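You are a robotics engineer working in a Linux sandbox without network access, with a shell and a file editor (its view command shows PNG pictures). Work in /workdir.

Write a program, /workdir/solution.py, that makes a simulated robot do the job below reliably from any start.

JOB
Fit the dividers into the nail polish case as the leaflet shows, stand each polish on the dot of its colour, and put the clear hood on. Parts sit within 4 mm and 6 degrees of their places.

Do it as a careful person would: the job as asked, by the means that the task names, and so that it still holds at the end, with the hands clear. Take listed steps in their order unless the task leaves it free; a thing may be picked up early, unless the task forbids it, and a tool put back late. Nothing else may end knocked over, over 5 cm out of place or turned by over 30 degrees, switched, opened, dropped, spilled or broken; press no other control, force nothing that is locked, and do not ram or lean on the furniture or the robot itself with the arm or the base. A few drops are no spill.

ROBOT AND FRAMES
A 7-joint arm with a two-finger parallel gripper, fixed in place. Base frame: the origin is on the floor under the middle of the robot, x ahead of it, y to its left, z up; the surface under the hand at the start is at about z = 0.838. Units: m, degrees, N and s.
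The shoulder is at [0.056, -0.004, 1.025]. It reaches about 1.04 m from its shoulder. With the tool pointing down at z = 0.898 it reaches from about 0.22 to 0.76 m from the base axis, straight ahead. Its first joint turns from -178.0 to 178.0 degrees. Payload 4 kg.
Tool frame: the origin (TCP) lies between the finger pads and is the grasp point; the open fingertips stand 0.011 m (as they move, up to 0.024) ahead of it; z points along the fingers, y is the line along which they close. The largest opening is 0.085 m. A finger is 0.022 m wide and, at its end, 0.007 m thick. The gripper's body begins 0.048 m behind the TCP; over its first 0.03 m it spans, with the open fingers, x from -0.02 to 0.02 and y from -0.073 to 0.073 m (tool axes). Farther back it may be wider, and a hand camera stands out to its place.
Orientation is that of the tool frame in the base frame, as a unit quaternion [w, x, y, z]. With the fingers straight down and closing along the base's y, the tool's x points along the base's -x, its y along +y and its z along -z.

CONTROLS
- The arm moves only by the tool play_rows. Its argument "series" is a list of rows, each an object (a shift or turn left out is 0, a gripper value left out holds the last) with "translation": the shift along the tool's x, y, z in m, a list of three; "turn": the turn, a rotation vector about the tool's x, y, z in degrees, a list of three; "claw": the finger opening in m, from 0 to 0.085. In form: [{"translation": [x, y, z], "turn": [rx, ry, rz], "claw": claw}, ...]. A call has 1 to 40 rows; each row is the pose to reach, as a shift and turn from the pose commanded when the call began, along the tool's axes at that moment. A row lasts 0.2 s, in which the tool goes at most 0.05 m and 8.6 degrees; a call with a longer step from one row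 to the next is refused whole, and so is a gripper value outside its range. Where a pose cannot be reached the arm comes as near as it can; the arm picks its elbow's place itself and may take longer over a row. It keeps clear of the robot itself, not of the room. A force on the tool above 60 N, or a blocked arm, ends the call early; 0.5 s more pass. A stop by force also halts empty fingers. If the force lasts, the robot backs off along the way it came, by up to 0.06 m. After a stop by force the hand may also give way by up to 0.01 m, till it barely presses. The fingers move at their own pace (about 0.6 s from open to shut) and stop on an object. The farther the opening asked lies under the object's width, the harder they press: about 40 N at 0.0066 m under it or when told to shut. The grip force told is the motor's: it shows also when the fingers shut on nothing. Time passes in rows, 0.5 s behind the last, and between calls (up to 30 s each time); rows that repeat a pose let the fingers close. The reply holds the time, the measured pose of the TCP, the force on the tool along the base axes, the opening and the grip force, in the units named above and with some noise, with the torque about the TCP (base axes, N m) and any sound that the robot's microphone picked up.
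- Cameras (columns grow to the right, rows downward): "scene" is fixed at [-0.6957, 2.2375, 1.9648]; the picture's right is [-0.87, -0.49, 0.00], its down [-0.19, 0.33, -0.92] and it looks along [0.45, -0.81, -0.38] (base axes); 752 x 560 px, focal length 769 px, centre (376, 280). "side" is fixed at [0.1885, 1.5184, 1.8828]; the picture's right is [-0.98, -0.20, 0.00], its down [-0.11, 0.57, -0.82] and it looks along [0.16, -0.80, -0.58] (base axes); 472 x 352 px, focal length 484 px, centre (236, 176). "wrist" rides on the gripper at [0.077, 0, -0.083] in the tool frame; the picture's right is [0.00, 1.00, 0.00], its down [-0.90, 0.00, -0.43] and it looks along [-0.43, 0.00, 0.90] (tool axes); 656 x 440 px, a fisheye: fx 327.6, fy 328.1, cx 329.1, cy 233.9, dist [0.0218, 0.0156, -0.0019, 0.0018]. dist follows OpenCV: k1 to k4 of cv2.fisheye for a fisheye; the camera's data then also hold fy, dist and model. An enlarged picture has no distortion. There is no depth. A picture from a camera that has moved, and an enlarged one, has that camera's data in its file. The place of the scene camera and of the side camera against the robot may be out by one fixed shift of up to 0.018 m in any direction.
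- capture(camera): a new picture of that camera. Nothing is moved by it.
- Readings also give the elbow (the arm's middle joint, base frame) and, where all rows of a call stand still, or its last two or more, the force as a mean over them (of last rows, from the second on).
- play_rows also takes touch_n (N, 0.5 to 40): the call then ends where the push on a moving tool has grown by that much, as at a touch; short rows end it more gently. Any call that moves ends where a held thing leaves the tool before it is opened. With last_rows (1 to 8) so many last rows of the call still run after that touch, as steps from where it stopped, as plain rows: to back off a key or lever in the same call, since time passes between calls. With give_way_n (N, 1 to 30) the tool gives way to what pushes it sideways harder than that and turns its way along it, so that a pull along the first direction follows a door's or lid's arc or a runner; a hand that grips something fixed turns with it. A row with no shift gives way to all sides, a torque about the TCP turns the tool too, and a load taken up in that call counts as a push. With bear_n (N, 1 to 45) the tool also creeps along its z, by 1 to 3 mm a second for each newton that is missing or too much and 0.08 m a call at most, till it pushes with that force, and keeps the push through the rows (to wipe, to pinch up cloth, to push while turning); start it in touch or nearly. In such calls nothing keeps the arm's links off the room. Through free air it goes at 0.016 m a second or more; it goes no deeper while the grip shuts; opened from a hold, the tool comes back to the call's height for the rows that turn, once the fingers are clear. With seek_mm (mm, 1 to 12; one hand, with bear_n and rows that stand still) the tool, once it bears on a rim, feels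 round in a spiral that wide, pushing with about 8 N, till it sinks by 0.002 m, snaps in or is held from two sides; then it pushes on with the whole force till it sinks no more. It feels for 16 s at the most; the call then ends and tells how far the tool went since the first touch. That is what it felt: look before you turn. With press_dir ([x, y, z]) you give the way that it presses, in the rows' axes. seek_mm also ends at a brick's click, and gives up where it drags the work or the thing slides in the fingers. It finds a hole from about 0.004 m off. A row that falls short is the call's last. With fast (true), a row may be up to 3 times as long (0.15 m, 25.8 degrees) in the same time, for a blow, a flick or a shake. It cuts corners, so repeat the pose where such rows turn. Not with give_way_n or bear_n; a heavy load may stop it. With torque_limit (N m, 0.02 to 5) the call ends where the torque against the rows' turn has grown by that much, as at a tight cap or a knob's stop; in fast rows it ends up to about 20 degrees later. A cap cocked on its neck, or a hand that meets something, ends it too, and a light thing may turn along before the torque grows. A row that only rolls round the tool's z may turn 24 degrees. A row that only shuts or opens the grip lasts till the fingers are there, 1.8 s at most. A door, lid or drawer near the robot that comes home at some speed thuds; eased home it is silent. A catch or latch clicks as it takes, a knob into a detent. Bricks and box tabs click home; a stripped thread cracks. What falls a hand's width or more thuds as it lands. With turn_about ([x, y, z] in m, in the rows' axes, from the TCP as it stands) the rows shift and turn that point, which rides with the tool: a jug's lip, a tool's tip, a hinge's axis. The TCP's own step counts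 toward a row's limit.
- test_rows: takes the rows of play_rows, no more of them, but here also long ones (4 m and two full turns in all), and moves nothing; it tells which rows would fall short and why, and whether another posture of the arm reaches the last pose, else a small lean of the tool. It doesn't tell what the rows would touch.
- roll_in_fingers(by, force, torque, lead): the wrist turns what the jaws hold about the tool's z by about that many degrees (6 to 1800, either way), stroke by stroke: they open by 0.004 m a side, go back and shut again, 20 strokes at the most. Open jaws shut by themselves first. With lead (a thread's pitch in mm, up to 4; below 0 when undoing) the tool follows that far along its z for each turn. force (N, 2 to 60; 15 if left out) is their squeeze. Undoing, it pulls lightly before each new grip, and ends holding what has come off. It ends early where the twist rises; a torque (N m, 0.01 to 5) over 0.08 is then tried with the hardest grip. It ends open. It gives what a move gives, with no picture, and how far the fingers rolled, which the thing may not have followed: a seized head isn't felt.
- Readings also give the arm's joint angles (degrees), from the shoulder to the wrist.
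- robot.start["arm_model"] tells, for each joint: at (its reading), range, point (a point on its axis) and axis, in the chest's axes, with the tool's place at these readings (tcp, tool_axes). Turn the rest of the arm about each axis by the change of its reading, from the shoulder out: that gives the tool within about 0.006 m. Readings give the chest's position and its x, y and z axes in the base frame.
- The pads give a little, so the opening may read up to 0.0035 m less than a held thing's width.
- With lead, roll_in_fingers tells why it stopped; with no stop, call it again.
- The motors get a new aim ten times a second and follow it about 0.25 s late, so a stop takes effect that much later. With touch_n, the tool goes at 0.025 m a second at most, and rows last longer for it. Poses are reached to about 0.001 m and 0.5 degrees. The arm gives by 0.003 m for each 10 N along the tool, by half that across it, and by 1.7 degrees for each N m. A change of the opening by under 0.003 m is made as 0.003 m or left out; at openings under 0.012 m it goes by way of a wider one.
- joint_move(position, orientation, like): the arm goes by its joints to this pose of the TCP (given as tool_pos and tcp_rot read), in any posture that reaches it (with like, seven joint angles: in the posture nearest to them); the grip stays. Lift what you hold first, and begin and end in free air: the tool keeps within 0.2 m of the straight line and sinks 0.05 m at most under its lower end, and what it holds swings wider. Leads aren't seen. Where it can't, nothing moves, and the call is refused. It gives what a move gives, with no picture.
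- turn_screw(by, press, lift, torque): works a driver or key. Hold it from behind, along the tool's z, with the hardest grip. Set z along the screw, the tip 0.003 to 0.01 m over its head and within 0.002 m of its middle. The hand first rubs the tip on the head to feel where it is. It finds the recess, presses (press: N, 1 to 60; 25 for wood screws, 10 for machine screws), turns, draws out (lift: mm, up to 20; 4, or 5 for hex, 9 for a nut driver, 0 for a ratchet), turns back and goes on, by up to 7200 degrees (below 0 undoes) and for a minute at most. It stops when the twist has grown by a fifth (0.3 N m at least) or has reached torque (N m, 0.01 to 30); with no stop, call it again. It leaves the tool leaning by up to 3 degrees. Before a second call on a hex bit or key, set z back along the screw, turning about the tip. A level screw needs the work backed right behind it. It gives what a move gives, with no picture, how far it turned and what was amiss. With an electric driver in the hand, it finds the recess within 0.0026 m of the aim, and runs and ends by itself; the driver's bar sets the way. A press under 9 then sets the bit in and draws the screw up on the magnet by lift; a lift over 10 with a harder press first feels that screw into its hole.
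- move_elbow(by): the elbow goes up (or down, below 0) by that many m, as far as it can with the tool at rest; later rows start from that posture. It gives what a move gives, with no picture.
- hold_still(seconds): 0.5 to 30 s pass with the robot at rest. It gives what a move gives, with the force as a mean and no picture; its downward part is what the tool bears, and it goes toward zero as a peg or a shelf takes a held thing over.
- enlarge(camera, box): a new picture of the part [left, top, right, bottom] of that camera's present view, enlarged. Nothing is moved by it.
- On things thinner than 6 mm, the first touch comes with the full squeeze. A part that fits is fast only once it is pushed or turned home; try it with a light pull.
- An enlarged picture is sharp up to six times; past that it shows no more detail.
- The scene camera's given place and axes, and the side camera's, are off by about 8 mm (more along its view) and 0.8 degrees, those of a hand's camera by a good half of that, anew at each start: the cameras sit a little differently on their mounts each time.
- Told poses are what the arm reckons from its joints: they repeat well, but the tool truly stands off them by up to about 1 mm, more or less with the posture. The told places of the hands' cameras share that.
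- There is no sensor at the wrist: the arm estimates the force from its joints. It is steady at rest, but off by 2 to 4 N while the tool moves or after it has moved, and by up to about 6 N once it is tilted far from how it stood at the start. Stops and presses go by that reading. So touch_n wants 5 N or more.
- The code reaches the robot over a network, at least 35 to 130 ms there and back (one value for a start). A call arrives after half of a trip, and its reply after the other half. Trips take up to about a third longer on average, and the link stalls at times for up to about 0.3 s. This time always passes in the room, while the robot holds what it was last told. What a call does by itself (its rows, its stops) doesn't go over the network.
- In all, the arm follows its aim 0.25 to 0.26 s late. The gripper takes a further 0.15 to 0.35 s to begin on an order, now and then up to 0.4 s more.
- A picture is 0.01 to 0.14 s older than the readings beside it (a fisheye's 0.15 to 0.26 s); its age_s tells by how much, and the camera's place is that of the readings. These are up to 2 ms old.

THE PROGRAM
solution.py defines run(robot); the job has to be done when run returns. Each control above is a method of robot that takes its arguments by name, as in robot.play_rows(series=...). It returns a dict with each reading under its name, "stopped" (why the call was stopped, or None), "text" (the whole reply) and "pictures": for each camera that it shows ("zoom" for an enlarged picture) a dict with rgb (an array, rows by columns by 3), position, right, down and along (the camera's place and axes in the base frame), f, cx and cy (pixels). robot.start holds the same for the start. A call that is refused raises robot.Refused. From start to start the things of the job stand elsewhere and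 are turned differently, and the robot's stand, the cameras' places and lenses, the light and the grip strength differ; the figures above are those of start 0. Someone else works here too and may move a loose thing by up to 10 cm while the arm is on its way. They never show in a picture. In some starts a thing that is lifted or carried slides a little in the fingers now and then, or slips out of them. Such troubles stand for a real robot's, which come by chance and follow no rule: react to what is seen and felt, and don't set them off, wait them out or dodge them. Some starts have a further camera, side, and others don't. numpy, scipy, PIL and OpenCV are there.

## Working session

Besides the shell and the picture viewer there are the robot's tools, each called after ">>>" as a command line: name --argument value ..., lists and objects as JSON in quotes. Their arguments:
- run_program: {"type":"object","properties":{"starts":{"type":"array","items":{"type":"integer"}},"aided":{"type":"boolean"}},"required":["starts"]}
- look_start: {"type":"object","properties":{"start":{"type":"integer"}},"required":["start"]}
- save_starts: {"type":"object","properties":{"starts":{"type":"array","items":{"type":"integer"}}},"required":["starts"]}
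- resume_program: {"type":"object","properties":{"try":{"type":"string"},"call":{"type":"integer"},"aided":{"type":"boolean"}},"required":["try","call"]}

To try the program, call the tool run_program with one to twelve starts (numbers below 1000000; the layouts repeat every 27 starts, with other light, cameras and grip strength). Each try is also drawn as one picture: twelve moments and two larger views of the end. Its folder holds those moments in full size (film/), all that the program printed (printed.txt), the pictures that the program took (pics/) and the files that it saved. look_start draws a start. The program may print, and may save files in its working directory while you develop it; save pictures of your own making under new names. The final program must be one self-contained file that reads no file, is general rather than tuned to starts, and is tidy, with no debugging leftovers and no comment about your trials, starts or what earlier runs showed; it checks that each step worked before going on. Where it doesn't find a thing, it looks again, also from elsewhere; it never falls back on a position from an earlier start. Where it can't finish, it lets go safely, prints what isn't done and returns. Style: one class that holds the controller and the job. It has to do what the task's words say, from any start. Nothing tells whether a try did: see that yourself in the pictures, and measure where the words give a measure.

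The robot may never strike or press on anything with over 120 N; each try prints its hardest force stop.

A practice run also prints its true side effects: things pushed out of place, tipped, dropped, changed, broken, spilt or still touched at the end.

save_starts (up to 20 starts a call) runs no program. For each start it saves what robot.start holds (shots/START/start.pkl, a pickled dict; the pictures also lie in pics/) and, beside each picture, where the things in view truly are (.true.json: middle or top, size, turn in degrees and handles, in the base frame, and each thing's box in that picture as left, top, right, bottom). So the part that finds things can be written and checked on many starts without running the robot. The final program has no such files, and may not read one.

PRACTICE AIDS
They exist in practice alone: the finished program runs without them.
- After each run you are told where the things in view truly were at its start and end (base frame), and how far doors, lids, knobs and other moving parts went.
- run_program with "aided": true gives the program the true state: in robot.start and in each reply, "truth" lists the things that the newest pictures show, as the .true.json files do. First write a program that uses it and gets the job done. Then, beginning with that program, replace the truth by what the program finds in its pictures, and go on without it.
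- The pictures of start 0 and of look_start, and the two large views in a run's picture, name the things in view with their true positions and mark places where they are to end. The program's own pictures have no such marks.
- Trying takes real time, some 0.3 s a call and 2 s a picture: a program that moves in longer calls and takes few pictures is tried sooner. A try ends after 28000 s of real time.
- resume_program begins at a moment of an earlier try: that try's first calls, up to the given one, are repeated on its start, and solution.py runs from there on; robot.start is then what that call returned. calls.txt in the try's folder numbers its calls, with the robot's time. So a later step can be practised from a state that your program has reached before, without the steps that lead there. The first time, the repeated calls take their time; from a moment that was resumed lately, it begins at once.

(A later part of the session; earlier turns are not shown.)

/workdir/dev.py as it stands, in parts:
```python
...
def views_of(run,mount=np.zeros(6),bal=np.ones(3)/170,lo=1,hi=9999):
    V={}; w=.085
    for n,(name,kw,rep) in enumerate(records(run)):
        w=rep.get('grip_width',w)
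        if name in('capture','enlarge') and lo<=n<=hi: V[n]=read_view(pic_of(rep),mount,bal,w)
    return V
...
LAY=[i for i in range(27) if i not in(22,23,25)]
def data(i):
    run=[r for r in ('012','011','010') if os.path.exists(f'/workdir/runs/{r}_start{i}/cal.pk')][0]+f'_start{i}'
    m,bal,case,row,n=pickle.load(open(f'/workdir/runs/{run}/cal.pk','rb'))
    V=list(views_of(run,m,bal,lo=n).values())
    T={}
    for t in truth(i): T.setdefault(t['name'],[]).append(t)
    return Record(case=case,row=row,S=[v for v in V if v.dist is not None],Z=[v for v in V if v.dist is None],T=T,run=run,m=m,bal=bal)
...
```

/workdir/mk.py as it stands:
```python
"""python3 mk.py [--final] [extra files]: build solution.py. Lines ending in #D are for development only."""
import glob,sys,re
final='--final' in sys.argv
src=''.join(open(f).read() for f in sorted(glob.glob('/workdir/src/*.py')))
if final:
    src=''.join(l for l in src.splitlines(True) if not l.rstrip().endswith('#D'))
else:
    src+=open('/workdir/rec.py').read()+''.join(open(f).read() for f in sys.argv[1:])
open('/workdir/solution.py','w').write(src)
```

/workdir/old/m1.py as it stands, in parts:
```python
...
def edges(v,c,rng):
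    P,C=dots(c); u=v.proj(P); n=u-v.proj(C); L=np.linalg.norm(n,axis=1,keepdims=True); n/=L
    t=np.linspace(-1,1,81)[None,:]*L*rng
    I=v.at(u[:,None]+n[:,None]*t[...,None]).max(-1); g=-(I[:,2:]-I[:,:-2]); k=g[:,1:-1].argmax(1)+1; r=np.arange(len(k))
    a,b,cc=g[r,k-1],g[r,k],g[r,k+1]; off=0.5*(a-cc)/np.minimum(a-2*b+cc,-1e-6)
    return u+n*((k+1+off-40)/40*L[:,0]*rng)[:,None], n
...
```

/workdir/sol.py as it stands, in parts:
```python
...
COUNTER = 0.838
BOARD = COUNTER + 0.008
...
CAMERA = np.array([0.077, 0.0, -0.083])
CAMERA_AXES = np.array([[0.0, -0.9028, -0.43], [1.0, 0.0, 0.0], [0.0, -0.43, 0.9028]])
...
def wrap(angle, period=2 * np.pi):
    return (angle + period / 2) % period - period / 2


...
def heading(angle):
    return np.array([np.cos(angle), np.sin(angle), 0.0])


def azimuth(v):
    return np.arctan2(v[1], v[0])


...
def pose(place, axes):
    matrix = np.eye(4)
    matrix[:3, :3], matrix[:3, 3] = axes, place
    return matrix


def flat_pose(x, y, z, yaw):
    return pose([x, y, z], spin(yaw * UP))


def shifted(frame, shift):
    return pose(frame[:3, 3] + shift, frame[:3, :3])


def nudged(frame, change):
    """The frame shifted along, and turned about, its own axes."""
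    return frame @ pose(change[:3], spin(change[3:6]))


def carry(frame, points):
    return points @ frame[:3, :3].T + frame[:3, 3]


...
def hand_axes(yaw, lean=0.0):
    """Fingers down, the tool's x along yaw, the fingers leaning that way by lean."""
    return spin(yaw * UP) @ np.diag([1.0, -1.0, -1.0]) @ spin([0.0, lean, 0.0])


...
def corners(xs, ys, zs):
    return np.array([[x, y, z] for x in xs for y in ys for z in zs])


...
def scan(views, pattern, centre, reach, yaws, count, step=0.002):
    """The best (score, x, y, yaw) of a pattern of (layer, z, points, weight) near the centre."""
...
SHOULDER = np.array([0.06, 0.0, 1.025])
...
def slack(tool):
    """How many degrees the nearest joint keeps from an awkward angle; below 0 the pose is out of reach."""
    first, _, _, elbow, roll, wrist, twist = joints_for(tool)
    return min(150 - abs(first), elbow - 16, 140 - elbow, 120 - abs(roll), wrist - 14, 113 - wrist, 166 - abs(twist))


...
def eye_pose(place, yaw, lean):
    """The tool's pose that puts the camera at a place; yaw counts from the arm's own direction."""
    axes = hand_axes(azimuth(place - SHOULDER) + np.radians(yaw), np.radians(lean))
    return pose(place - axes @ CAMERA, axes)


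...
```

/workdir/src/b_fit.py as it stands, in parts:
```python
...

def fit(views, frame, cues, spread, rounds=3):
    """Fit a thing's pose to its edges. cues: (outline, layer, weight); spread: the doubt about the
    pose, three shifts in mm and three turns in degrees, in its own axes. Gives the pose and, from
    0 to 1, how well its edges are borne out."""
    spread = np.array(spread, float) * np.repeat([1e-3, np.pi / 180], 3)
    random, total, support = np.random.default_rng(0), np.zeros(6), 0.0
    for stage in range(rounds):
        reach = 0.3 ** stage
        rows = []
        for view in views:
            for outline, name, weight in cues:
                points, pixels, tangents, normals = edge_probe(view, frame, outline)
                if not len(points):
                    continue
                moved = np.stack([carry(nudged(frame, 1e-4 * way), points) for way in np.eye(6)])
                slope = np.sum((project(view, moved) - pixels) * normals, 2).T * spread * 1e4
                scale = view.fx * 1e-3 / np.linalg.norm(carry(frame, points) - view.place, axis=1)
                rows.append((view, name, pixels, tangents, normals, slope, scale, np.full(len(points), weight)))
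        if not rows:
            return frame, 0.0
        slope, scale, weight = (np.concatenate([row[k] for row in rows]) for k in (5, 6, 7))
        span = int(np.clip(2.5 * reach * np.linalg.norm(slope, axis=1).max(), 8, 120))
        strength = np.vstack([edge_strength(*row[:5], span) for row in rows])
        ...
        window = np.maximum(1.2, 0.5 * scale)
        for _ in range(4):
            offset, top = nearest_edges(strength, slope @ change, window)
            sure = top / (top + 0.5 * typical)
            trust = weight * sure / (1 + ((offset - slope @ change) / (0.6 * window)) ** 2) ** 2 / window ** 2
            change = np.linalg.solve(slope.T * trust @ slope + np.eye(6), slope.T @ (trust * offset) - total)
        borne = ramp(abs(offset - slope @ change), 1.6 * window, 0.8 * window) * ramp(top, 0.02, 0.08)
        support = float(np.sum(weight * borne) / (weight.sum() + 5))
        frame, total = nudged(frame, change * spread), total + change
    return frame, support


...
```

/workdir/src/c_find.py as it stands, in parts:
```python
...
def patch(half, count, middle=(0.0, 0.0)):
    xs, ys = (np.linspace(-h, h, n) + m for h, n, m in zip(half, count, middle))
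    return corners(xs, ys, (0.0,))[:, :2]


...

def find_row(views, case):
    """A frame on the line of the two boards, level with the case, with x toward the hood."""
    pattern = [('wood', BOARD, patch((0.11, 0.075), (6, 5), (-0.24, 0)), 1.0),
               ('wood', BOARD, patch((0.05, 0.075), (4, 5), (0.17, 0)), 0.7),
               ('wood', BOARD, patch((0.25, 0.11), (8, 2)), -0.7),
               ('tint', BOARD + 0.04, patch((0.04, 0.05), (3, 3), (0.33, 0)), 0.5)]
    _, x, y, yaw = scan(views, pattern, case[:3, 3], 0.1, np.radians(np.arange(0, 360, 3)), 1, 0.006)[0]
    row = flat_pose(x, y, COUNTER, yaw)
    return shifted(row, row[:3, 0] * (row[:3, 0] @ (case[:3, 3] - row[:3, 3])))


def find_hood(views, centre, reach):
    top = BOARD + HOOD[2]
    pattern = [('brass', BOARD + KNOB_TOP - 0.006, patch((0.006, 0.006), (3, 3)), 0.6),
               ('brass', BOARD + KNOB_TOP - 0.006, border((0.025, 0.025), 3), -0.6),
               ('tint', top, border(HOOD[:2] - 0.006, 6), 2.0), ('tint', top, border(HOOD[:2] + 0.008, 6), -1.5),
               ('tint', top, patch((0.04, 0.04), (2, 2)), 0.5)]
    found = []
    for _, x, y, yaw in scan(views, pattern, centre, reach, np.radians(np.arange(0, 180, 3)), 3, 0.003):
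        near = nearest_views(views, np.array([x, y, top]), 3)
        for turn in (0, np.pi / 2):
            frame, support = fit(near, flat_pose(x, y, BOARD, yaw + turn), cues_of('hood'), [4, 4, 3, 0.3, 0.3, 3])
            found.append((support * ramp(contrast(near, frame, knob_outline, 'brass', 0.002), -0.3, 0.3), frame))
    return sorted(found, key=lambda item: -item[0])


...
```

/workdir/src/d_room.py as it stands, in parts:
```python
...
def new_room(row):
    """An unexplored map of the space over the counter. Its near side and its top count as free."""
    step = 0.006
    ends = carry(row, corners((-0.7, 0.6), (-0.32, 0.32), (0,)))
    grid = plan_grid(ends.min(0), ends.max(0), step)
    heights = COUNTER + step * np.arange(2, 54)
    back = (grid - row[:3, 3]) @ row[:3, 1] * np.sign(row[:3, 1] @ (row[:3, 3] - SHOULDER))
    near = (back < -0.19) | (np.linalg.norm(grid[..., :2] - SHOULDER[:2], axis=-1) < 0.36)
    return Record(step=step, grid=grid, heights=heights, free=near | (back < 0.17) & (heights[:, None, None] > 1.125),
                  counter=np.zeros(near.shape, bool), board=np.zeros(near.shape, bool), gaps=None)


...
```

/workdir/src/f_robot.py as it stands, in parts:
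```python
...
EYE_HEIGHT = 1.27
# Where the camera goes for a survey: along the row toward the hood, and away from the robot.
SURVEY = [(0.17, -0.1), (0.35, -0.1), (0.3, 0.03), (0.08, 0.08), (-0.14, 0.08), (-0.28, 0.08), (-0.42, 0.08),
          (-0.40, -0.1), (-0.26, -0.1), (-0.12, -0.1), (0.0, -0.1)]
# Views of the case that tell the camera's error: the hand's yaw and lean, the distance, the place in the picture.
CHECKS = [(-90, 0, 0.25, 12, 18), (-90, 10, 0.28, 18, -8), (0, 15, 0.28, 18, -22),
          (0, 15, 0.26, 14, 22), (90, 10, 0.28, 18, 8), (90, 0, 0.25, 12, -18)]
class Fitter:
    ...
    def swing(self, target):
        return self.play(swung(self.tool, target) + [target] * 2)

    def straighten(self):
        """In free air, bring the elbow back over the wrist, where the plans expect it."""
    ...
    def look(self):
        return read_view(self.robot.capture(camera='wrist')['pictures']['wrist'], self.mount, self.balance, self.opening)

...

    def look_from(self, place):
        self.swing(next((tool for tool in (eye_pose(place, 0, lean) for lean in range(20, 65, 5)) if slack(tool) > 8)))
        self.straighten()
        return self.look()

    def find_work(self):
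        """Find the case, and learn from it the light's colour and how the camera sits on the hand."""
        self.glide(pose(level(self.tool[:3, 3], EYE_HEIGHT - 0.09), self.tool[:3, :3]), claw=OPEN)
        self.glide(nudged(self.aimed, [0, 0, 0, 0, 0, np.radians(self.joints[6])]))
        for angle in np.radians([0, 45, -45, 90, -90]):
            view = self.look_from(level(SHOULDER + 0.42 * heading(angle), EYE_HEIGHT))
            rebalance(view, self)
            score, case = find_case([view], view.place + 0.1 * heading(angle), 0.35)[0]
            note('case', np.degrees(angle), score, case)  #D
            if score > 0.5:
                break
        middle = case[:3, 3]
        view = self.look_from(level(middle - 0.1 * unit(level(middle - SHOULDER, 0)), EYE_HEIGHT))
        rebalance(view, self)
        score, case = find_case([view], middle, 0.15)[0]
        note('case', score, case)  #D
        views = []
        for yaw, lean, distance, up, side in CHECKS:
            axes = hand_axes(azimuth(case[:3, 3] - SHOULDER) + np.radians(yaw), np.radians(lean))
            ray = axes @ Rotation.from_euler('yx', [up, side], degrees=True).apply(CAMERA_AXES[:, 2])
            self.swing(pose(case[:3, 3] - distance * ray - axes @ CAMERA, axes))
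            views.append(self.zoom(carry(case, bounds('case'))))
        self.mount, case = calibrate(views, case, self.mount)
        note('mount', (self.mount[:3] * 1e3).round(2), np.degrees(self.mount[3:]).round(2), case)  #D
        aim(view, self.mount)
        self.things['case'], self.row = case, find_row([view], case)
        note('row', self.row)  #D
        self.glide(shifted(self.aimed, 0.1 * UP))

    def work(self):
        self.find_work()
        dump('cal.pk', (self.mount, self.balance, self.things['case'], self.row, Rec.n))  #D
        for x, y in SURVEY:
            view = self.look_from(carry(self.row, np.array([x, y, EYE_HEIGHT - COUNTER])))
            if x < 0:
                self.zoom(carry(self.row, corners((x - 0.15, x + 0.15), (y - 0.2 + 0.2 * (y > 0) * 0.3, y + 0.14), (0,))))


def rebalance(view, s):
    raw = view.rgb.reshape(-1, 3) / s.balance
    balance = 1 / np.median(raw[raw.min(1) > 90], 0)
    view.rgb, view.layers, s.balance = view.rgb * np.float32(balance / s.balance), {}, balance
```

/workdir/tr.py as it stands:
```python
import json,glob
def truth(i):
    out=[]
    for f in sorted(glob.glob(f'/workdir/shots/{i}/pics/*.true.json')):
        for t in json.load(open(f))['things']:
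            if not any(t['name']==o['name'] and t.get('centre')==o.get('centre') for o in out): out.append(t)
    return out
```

```bash
cd /workdir && cat x1.py x1b.py t9.py t10.py mos.py; ls runs start0 start0/pics; python3 -c "
from tr import truth
for t in truth(0): print(t)
"
```

```text
import pickle
class Fitter:
    def __init__(self, robot):
        self.robot = robot
        self.mount, self.balance = np.zeros(6), np.ones(3) / 170
        self.lens = robot.start['pictures']['wrist']
        self.take(robot.start); self.aimed=self.tool
        self.n=0
        self.logf=open('log.txt','w')
    def log(self,*a):
        print(*a,file=self.logf,flush=True)
    def take(self, reply):
        w, x, y, z = reply['tcp_rot']
        self.tool = pose(reply['tool_pos'], Rotation.from_quat([x, y, z, w]).as_matrix())
        self.opening, self.joints = reply['grip_width'], np.array(reply['joint angles'])
        self.force = np.array(reply.get('mean force', reply['contact_force']))
        self.last=reply
        return reply['stopped']
    def play(self, poses, claw=None, **options):
        while poses:
            rows=[]
            for target in poses[:40]:
                change = np.linalg.inv(self.aimed) @ target
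                turn = np.degrees(turn_of(change[:3, :3]))
                rows.append({'translation': change[:3, 3].tolist(), 'turn': turn.tolist()})
                if claw is not None: rows[-1]['claw']=float(claw)
                if np.linalg.norm(turn)>150: break
            stop=self.take(self.robot.play_rows(series=rows, **options))
            e=np.linalg.inv(target)@self.tool
            self.aimed=self.tool if stop else nudged(target,0.25*np.r_[e[:3,3],turn_of(e[:3,:3])])
            self.log('play',len(rows),'to',(target[:3,3]*1e3).round(1),'err',((self.tool[:3,3]-target[:3,3])*1e3).round(2),np.degrees(target[:3,:3]@turn_of(e[:3,:3])).round(2),'F',self.force,self.last['torque'],'w',self.opening,self.last['grip_force'],'q',self.joints.round(),stop or '')
            if stop: return stop
            poses=poses[len(rows):]
    def glide(self,target,step=0.04,claw=None,hold=0,**o):
        return self.play(straight(self.aimed,target,step)+[target]*hold,claw,**o)
    def swing(self,target,claw=None,hold=1):
        return self.play(swung(self.tool,target)+[target]*hold,claw)
    def grip(self,w):
        return self.play([self.aimed]*3,w)
    def rearrange(self,target):
        x,y,z,w=Rotation.from_matrix(target[:3,:3]).as_quat()
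        self.take(self.robot.joint_move(position=target[:3,3].tolist(),orientation=[w,x,y,z],like=joints_for(target).tolist())); self.aimed=self.tool
    def keep(self,pic,tag):
        cv2.imwrite('%02d%s.png'%(self.n,tag),pic['rgb'][:,:,::-1])
        pickle.dump({'pic':pic,'tool':self.tool,'truth':self.truth,'w':self.opening,'mount':self.mount,'bal':self.balance},open('%02d%s.pkl'%(self.n,tag),'wb')); self.n+=1
    def look(self,tag=''):
        r=self.robot.capture(camera='wrist'); self.truth=r.get('truth')
        self.keep(r['pictures']['wrist'],tag)
        return read_view(r['pictures']['wrist'],self.mount,self.balance,self.opening)
    def zoom(self,points,tag=''):
        eye=nudged(self.tool@pose(CAMERA,CAMERA_AXES),self.mount)
        L=self.lens
        px=project(Record(place=eye[:3,3],axes=eye[:3,:3],fx=L['f'],fy=L['fy'],cx=L['cx'],cy=L['cy'],dist=np.array(L['dist'])),points)
        lo=np.clip(px.min(0)-6,0,[600,390]); hi=np.clip(px.max(0)+6,lo+40,[656,440])
        r=self.robot.enlarge(camera='wrist',box=[int(lo[0]),int(lo[1]),int(hi[0]),int(hi[1])]); self.truth=r.get('truth')
        self.keep(r['pictures']['zoom'],tag)
        return read_view(r['pictures']['zoom'],self.mount,self.balance,self.opening)
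    def tr(self,name,near=None):
        c=[t for t in self.last['truth'] if t['name']==name]
        if near is not None: c.sort(key=lambda t:np.linalg.norm(np.array(t['centre'][:2])-near[:2]))
        return c[0]
    def setup(self):
        t=self.tr('nail polish case'); self.case=flat_pose(*t['centre'][:2],FLOOR,np.radians(t['yaw']))
        c=self.case[:3,3]
        self.rearrange(eye_pose(level(c-0.1*unit(level(c-SHOULDER,0)),1.27),0,20))
        raw=self.look('w').rgb.reshape(-1,3)*170; self.balance=1/np.median(raw[raw.min(1)>90],0)
        views=[]
        for yaw,lean,d,up,side in [(-90,0,.25,12,18),(-90,10,.28,18,-18),(0,15,.28,18,-22),(0,15,.26,14,22),(90,10,.28,18,18),(90,0,.25,12,-18)]:
            R=hand_axes(azimuth(c-SHOULDER)+np.radians(yaw),np.radians(lean))
            a=R@Rotation.from_euler('yx',[up,side],degrees=True).apply(CAMERA_AXES[:,2])
            self.swing(pose(c-a*d-R@CAMERA,R),hold=2)
            views.append(self.zoom(carry(self.case,corners((-.075,.075),(-.066,.066),(0,WALL))),'c'))
        self.mount,self.case=calibrate(views,self.case,self.mount)
        self.log('mount',(self.mount[:3]*1e3).round(2),np.degrees(self.mount[3:]).round(2),'case',fmt(self.case),t)
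def fmt(f): return '%s yaw %.2f tilt %s'%((f[:3,3]*1e3).round(2),np.degrees(azimuth(f[:3,0])),np.degrees(np.cross(UP,f[:3,2])[:2]).round(2))
def run(robot):
    s=Fitter(robot); s.setup()
    t=s.tr('long grey divider',s.case[:3,3]); kind='grey'
    out=lambda e:divider_outline(e,kind)
    d=flat_pose(*t['centre'][:2],BOARD,np.radians(t['yaw']))
    if d[:3,0]@(d[:3,3]-SHOULDER)<0: d=nudged(d,[0,0,0,0,0,np.pi])
    g=lambda d,h:pose(d[:3,3]+(WALL+0.007+h)*UP,hand_axes(azimuth(d[:3,0])))
    s.swing(g(d,0.10),0.06,hold=2)
    box=corners((-.07,.07),(-.03,.03),(0,WALL))
    v=s.zoom(carry(d,box),'d')
    d,sup=fit([v],d,[(out,'edges',1.0)],[2,2,.05,1,.05,1.5]); s.log('div',fmt(d),sup,t)
    s.glide(g(d,0.03),claw=0.018)
    s.glide(g(d,0.0),step=0.01,hold=1)
    s.grip(0.0)
    held=np.linalg.inv(s.tool)@d; s.log('held',fmt(held))
    s.glide(shifted(s.tool,0.05*UP),step=0.01,hold=1)
    box=corners((.0,.07),(-.02,.02),(0,WALL))
    s.zoom(carry(s.tool@held,box),'up')
    seat=nudged(s.case,[0,0.02,0,0,0,0]); flip=0
    if joints_for(seat@np.linalg.inv(held))[6]**2>joints_for(nudged(seat,[0,0,0,0,0,np.pi])@np.linalg.inv(held))[6]**2: seat=nudged(seat,[0,0,0,0,0,np.pi]); flip=np.pi
    at=lambda h:shifted(seat,h*UP)@np.linalg.inv(held)
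    s.swing(at(0.06))
    s.glide(at(WALL+0.004),step=0.01,hold=2)

    for dx,dy,dr in [(0,0,0),(0,1,0),(0,-1.5,0),(0,2,0),(0,-3,0),(1,0,0),(-1.5,0,0),(2,0,0),(-3,0,0),(0,0,1),(0,0,-2),(0,0,0)]:
        v=s.zoom(carry(s.case,corners((-.06,.06),(-.055,.055),(0,0))),'hov')
        c2,sup=fit([v],s.case,[(dots_outline,'light',1.)],[2,2,.01,.01,.01,1.5])
        s.log('case moved',fmt(np.linalg.inv(s.case)@c2),sup); s.case=c2
        seat=nudged(nudged(s.case,[0,.02,0,0,0,flip]),[dx/1e3,dy/1e3,0,0,0,np.radians(dr)])
        s.log('TRY',dx,dy,dr)
        s.glide(at(WALL+0.003),step=0.01,hold=1)
        stop=s.glide(at(WALL-0.009),step=0.0015,hold=2,touch_n=7)
        s.log('depth',fmt(np.linalg.inv(nudged(s.case,[0,.02,0,0,0,flip]))@s.tool@held))
        s.glide(at(WALL+0.006),step=0.004,hold=2)
    s.glide(at(WALL+0.003),step=0.01,hold=1)
    s.glide(at(-0.002),step=0.002,hold=2,touch_n=7)
    s.log('depth',fmt(np.linalg.inv(nudged(s.case,[0,.02,0,0,0,flip]))@s.tool@held))
    s.grip(0.014)
    s.glide(shifted(s.aimed,0.1*UP),step=0.01,hold=1)
    s.look('end')
from dev import *
def one(i):
    d=data(i); S=d.S; out=[]
    c=d.case[:3,3]
    mark_ground(S,c,.65)
    t0=time.time()
    r=find_hood(S,c,.5); hood=r[0][1]; t=d.T['clear hood'][0]
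    s='%2d hood %.2f/%.2f e%.1f'%(i,r[0][0],max([x for x,f in r if np.linalg.norm(f[:3,3]-hood[:3,3])>.03]+[0]),np.linalg.norm(hood[:2,3]-t['centre'][:2])*1e3)
    things={'case':d.case,'hood':hood}
    for k,n in (('grey','long grey divider'),('brown','short brown divider')):
        for j,t in enumerate(d.T[n]): things[k+' %d'%j]=tframe(t)
    s='%2d'%i
    for col in DOTS:
        r=find_polish(S,col,c,.6,things); t=d.T.get(col+' nail polish')
        if not t: continue
        t=t[0]
        ok=[np.linalg.norm(f[:3,3]+.036*f[:3,2]-t['centre'])<.005 and abs(tilt_of(f)-t['tilt'])<10 for x,f in r]
        bad=max([x for (x,f),o in zip(r,ok) if not o]+[0]); good=max([x for (x,f),o in zip(r,ok) if o]+[0])
        if good<.25 or bad>.5*good: s+='\n      %s good %.2f bad %.2f tilt %d: %s'%(col,good,bad,t['tilt'],axis_err(r[0][1],t) if r else '')
    return s+'  t%.0f'%(time.time()-t0)
if __name__=='__main__':
    from multiprocessing import Pool
    cv2.setNumThreads(1)
    for s in Pool(2).imap(one,[i for i in LAY if i not in(3,6,10,15)]): print(s,flush=True)
from dev import *
def one(i):
    d=data(i); S=d.S; c=d.case[:3,3]; mark_ground(S,c,.65)
    things={'case':d.case,'hood':tframe(d.T['clear hood'][0])}
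    for k,n in (('grey','long grey divider'),('brown','short brown divider')):
        for j,t in enumerate(d.T[n]): things[k+' %d'%j]=tframe(t)
    t=d.T['white nail polish'][0]
    r=find_polish(S,'white',c,.6,things); s='%2d'%i
    for sc,f in r[:6]:
        spot=f[:3,3]+.02*f[:3,2]; near=nearest_views(d.Z,spot,3)
        true=np.linalg.norm(spot[:2]-t['centre'][:2])<.03
        if not near: continue
        s2,f2=polish_at(near,'white',spot,COUNTER+.004)
        s+=' | %.2f>%.2f(%d)'%(sc,s2,len(near))+(' * '+axis_err(f2,t) if true else '')
    return s
if __name__=='__main__':
    from multiprocessing import Pool
    cv2.setNumThreads(1)
    for s in Pool(2).imap(one,[i for i in LAY if i not in(3,6,10,15)]): print(s,flush=True)
import sys,cv2,numpy as np
def mosaic(files,out,cols=2,w=656,label=True):
    ims=[]
    for f in files:
        im=cv2.imread(f) if isinstance(f,str) else f
        im=cv2.resize(im,(w,int(im.shape[0]*w/im.shape[1])),interpolation=cv2.INTER_CUBIC)
        if label and isinstance(f,str): cv2.putText(im,f.split('/')[-1][:-4],(5,18),0,0.55,(0,255,255),2)
        ims.append(im)
    h=max(i.shape[0] for i in ims)
    ims=[np.pad(i,((0,h-i.shape[0]),(0,0),(0,0))) for i in ims]
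    while len(ims)%cols: ims.append(ims[0]*0)
    cv2.imwrite(out,np.vstack([np.hstack(ims[r:r+cols]) for r in range(0,len(ims),cols)]))
if __name__=='__main__':
    mosaic(sys.argv[3:],'/workdir/v/m.png',int(sys.argv[1]),int(sys.argv[2]))
runs:
003_start6
004_start8
005_start8
006_start8
007_start17
007_start19
007_start24
007_start4
008_start0
008_start12
008_start17
009_start0
009_start17
010_start0
010_start1
010_start2
010_start3
010_start5
010_start6
010_start7
010_start8
010_start9
011_start10
011_start12
011_start24
011_start26
011_start6
012_start11
012_start13
012_start14
012_start15
012_start16
012_start17
012_start18
012_start19
012_start20
012_start21
012_start26
012_start4

start0:
pics

start0/pics:
000_scene.json
000_scene.png
000_side.json
000_side.png
000_wrist.json
000_wrist.png
{'name': 'nail polish case', 'centre': [0.583, -0.1, 0.861], 'size': [0.156, 0.138, 0.046], 'yaw': -91.0, 'tilt': 0, 'foot_top_z': [0.838, 0.884], 'box': [350, 269, 403, 300]}
{'name': 'long grey divider', 'centre': [0.551, -0.233, 0.863], 'size': [0.133, 0.004, 0.034], 'yaw': -6.0, 'tilt': 0, 'foot_top_z': [0.846, 0.88], 'box': [386, 266, 415, 281]}
{'name': 'short brown divider', 'centre': [0.543, -0.309, 0.863], 'size': [0.115, 0.004, 0.034], 'yaw': -6.0, 'tilt': 0, 'foot_top_z': [0.846, 0.88], 'box': [399, 261, 424, 275]}
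{'name': 'long grey divider', 'centre': [0.547, -0.271, 0.863], 'size': [0.133, 0.004, 0.034], 'yaw': -6.0, 'tilt': 0, 'foot_top_z': [0.846, 0.88], 'box': [392, 263, 421, 278]}
{'name': 'short brown divider', 'centre': [0.539, -0.346, 0.863], 'size': [0.115, 0.004, 0.034], 'yaw': -6.0, 'tilt': 0, 'foot_top_z': [0.846, 0.88], 'box': [404, 258, 429, 272]}
{'name': 'blue nail polish', 'centre': [0.448, 0.278, 0.852], 'size': [0.03, 0.03, 0.072], 'yaw': 87.0, 'tilt': 91, 'foot_top_z': [0.831, 0.874], 'box': [346, 325, 367, 337]}
{'name': 'yellow nail polish', 'centre': [0.456, 0.219, 0.852], 'size': [0.03, 0.03, 0.072], 'yaw': 90.0, 'tilt': 91, 'foot_top_z': [0.831, 0.874], 'box': [353, 318, 374, 330]}
{'name': 'pink nail polish', 'centre': [0.595, 0.189, 0.882], 'size': [0.03, 0.03, 0.072], 'yaw': 45.0, 'tilt': 0, 'foot_top_z': [0.846, 0.918], 'box': [329, 295, 338, 316]}
{'name': 'teal nail polish', 'centre': [0.531, 0.098, 0.882], 'size': [0.03, 0.03, 0.072], 'yaw': -63.0, 'tilt': 0, 'foot_top_z': [0.846, 0.918], 'box': [358, 290, 367, 311]}
{'name': 'red nail polish', 'centre': [0.45, 0.158, 0.852], 'size': [0.03, 0.03, 0.072], 'yaw': -86.0, 'tilt': 91, 'foot_top_z': [0.835, 0.87], 'box': [363, 312, 385, 323]}
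{'name': 'white nail polish', 'centre': [0.674, 0.156, 0.882], 'size': [0.03, 0.03, 0.072], 'yaw': 102.0, 'tilt': 0, 'foot_top_z': [0.846, 0.918], 'box': [315, 287, 324, 308]}
{'name': 'purple nail polish', 'centre': [0.681, 0.077, 0.882], 'size': [0.03, 0.03, 0.072], 'yaw': 11.0, 'tilt': 0, 'foot_top_z': [0.846, 0.918], 'box': [325, 280, 334, 300]}
{'name': 'orange nail polish', 'centre': [0.595, 0.056, 0.882], 'size': [0.03, 0.03, 0.072], 'yaw': 26.0, 'tilt': 0, 'foot_top_z': [0.846, 0.918], 'box': [349, 282, 357, 303]}
{'name': 'green nail polish', 'centre': [0.598, 0.134, 0.882], 'size': [0.03, 0.03, 0.072], 'yaw': 121.0, 'tilt': 0, 'foot_top_z': [0.846, 0.918], 'box': [337, 289, 345, 310]}
{'name': 'clear hood', 'centre': [0.528, -0.446, 0.898], 'size': [0.151, 0.133, 0.104], 'yaw': -96.0, 'tilt': 0, 'foot_top_z': [0.846, 0.95], 'box': [406, 235, 453, 270]}
{'name': 'divider board', 'centre': [0.537, -0.368, 0.848], 'size': [0.31, 0.17, 0.02], 'yaw': -96.0, 'tilt': 0, 'foot_top_z': [0.838, 0.858], 'box': [395, 253, 457, 285]}
```

View /workdir/start0/pics/000_scene.png

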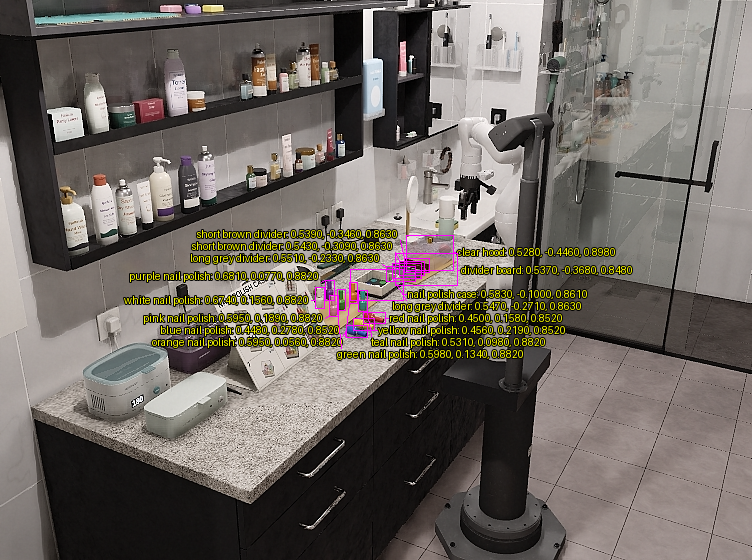

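View /workdir/start0/pics/000_wrist.png

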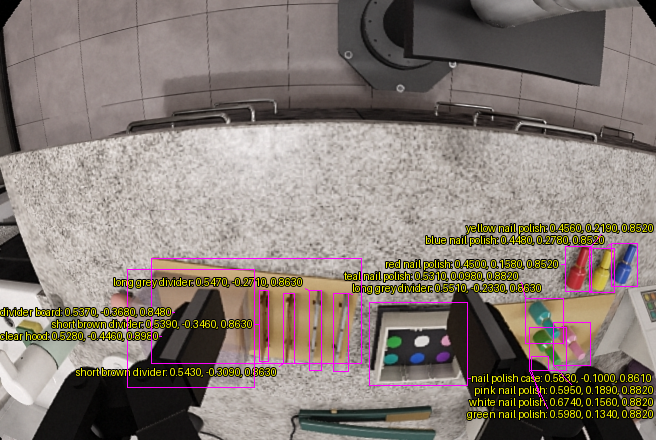

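```bash
cd /workdir && cp -r src src_old1 && python3 - <<'EOF'
import re
def sub(f,a,b):
    s=open(f).read(); assert s.count(a)==1,(f,a,s.count(a)); open(f,'w').write(s.replace(a,b))
# --- fit with a pivot
f='src/b_fit.py'
sub(f,'''def fit(views, frame, cues, spread, rounds=3):
    """Fit a thing's pose to its edges. cues: (outline, layer, weight); spread: the doubt about the
    pose, three shifts in mm and three turns in degrees, in its own axes. Gives the pose and, from
    0 to 1, how well its edges are borne out."""
''','''def fit(views, frame, cues, spread, pivot=None, rounds=3):
    """Fit a thing's pose to its edges. cues: (outline, layer, weight); spread: the doubt about the
    pose, three shifts in mm and three turns in degrees, in its own axes or the pivot's. Gives the
    pose and, from 0 to 1, how well its edges are borne out."""
    offset_of_pivot = np.eye(4) if pivot is None else np.linalg.inv(frame) @ pivot

    def changed(by):
        return nudged(frame @ offset_of_pivot, by) @ np.linalg.inv(offset_of_pivot)

''')
sub(f,"carry(nudged(frame, 1e-4 * way), points)","carry(changed(1e-4 * way), points)")
sub(f,"frame, total = nudged(frame, change * spread), total + change","frame, total = changed(change * spread), total + change")
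# --- symmetric row
f='src/c_find.py'
s=open(f).read()
a=s.index('def find_row'); b=s.index('def find_hood')
s=s[:a]+'''def find_row(views, case):
    """A frame on the line of the two boards, level with the case, with y away from the robot."""
    pattern = [('wood', BOARD, patch((0.09, 0.075), (5, 5), (x, 0)), 1.0) for x in (-0.21, 0.21)]
    pattern += [('wood', BOARD, patch((0.25, 0.11), (8, 2)), -0.8)]
    _, x, y, yaw = scan(views, pattern, case[:3, 3], 0.1, np.radians(np.arange(0, 180, 3)), 1, 0.006)[0]
    row = flat_pose(x, y, COUNTER, yaw + np.pi * (heading(yaw + np.pi / 2) @ (case[:3, 3] - SHOULDER) < 0))
    return shifted(row, row[:3, 0] * (row[:3, 0] @ (case[:3, 3] - row[:3, 3])))


'''+s[b:]
open(f,'w').write(s)
f='src/d_room.py'
sub(f,"corners((-0.7, 0.6), (-0.32, 0.32), (0,))","corners((-0.68, 0.68), (-0.36, 0.32), (0,))")
sub(f,"back = (grid - row[:3, 3]) @ row[:3, 1] * np.sign(row[:3, 1] @ (row[:3, 3] - SHOULDER))","back = (grid - row[:3, 3]) @ row[:3, 1]")
f='src/f_robot.py'
s=open(f).read()
a=s.index('# Where the camera goes'); b=s.index('# Views of the case')
s=s[:a]+'''# Where the camera goes for a survey: along the row, and away from the robot.
SURVEY = ([(x, -0.12) for x in (0.0, 0.14, 0.28, 0.42)] + [(x, 0.08) for x in np.linspace(0.42, -0.42, 7)]
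          + [(x, -0.12) for x in (-0.42, -0.28, -0.14)])
'''+s[b:]
s=s.replace("CHECKS = [(-90","CHECKS = [(0, 20, 0.44, 15, -28), (0, 20, 0.44, 15, 28), (-90")
a=s.index('    def look_from'); b=s.index('    def find_work')
s=s[:a]+'''    def look_from(self, place):
        tool = next((tool for tool in (eye_pose(place, 0, lean) for lean in range(20, 55, 5)) if slack(tool) > 8), None)
        if tool is None:
            return None
        self.swing(tool)
        self.straighten()
        return self.look()

'''+s[b:]
a=s.index("            if x < 0:"); b=s.index('\n\ndef rebalance')
s=s[:a]+s[b:]
open(f,'w').write(s)
EOF
python3 mk.py && python3 - <<'EOF'
import sys; sys.path.insert(0,'/workdir')
from dev import *
for i in LAY:
    d=data(i); v=views_of(d.run,d.m,d.bal); 
    caps=[x for n,x in v.items() if x.dist is not None]
    n0=pickle.load(open(f'/workdir/runs/{d.run}/cal.pk','rb'))[4]
    view=[x for n,x in v.items() if x.dist is not None and n<n0][-1]
    row=find_row([view],d.case); b=d.T['divider board'][0]
    p=carry(np.linalg.inv(row),np.array(b['centre']))
    ok=[any(slack(eye_pose(carry(row,np.array([x,y,EYE_HEIGHT-COUNTER])),0,l))>8 for l in range(20,55,5)) for x,y in SURVEY]
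    ch=[]
    for yaw, lean, distance, up, side in CHECKS:
        axes = hand_axes(azimuth(d.case[:3, 3] - SHOULDER) + np.radians(yaw), np.radians(lean))
        ray = axes @ Rotation.from_euler('yx', [up, side], degrees=True).apply(CAMERA_AXES[:, 2])
        t=pose(d.case[:3, 3] - distance * ray - axes @ CAMERA, axes); ch.append(int(slack(t)))
    print(i,'dyaw %.1f'%wrap(np.degrees(azimuth(row[:3,0]))-b['yaw'],180),p.round(3),''.join('.' if o else 'X' for o in ok),ch)
EOF
```

```text
0 dyaw -3.0 [0.272 0.001 0.01 ] .............. [42, 42, 42, 22, 37, 35, 22, 42]Traceback (most recent call last):
  File "<stdin>", line 8, in <module>
KeyError: 'divider board'
```

```bash
cd /workdir && python3 - <<'EOF'
import sys; sys.path.insert(0,'/workdir')
from dev import *
for i in LAY:
    d=data(i); v=views_of(d.run,d.m,d.bal); 
    n0=pickle.load(open(f'/workdir/runs/{d.run}/cal.pk','rb'))[4]
    view=[x for n,x in v.items() if x.dist is not None and n<n0][-1]
    row=find_row([view],d.case); b=d.T['clear hood'][0]
    p=carry(np.linalg.inv(row),np.array(b['centre']))
    ok=[any(slack(eye_pose(carry(row,np.array([x,y,EYE_HEIGHT-COUNTER])),0,l))>8 for l in range(20,55,5)) for x,y in SURVEY]
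    ch=[]
    for yaw, lean, distance, up, side in CHECKS:
        axes = hand_axes(azimuth(d.case[:3, 3] - SHOULDER) + np.radians(yaw), np.radians(lean))
        ray = axes @ Rotation.from_euler('yx', [up, side], degrees=True).apply(CAMERA_AXES[:, 2])
        t=pose(d.case[:3, 3] - distance * ray - axes @ CAMERA, axes); ch.append(int(slack(t)))
    print(i,'dyaw %.1f'%wrap(np.degrees(azimuth(row[:3,0]))-b['yaw'],180),p.round(3),''.join('.' if o else 'X' for o in ok),ch)
EOF
```

```text
0 dyaw -3.0 [0.351 0.004 0.06 ] .............. [42, 42, 42, 22, 37, 35, 22, 42]
1 dyaw -3.0 [0.354 0.005 0.06 ] .............. [43, 43, 43, 25, 36, 34, 25, 43]
2 dyaw 5.0 [ 0.357 -0.017  0.06 ] .............. [41, 41, 37, 11, 40, 38, 11, 37]
3 dyaw -5.0 [ 0.351 -0.055  0.06 ] .............. [42, 42, 42, 22, 37, 35, 22, 42]
4 dyaw 2.0 [ 0.361 -0.001  0.06 ] .............. [43, 43, 43, 24, 36, 34, 24, 43]
5 dyaw -11.0 [ 0.356 -0.003  0.06 ] .............. [43, 43, 45, 27, 32, 33, 27, 45]
6 dyaw -9.0 [0.358 0.007 0.06 ] .............. [42, 42, 39, 16, 39, 37, 16, 39]
7 dyaw 3.0 [ 0.4   -0.006  0.06 ] .............. [42, 42, 43, 28, 31, 32, 28, 43]
8 dyaw -13.0 [0.35  0.023 0.06 ] .............. [42, 42, 42, 22, 37, 35, 22, 42]
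9 dyaw -5.0 [ 0.346 -0.011  0.06 ] .............. [42, 42, 36, 32, 25, 25, 32, 36]
10 dyaw 10.0 [ 0.365 -0.024  0.06 ] .............. [42, 42, 40, 18, 38, 36, 18, 40]
11 dyaw -9.0 [0.368 0.018 0.06 ] .............. [42, 42, 40, 17, 39, 37, 17, 40]
12 dyaw 2.0 [ 0.392 -0.002  0.06 ] .............. [42, 42, 40, 30, 28, 29, 30, 40]
13 dyaw 5.0 [ 0.34  -0.012  0.06 ] .............. [41, 41, 35, 32, 24, 24, 32, 35]
14 dyaw -2.0 [0.335 0.003 0.06 ] .............. [43, 43, 43, 23, 37, 35, 23, 43]
15 dyaw -4.0 [0.365 0.009 0.06 ] .............. [43, 43, 44, 27, 32, 33, 27, 44]
16 dyaw 9.0 [ 0.393 -0.031  0.06 ] .............. [42, 42, 40, 17, 39, 37, 17, 40]
17 dyaw -3.0 [0.34  0.011 0.06 ] .............. [43, 43, 43, 23, 37, 34, 23, 43]
18 dyaw 2.0 [0.366 0.039 0.06 ] ....X......... [43, 43, 43, 24, 36, 34, 24, 43]
19 dyaw -1.0 [0.352 0.006 0.06 ] .............. [42, 42, 42, 21, 37, 35, 21, 42]
20 dyaw -4.0 [0.373 0.01  0.06 ] .............. [42, 42, 42, 21, 37, 35, 21, 42]
21 dyaw -6.0 [0.355 0.013 0.06 ] .............. [43, 43, 43, 25, 36, 34, 25, 43]
24 dyaw 0.0 [ 0.359 -0.001  0.06 ] .............. [42, 42, 42, 22, 37, 35, 22, 42]
26 dyaw 2.0 [ 0.35  -0.006  0.06 ] .............. [42, 42, 40, 18, 38, 36, 18, 40]
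```

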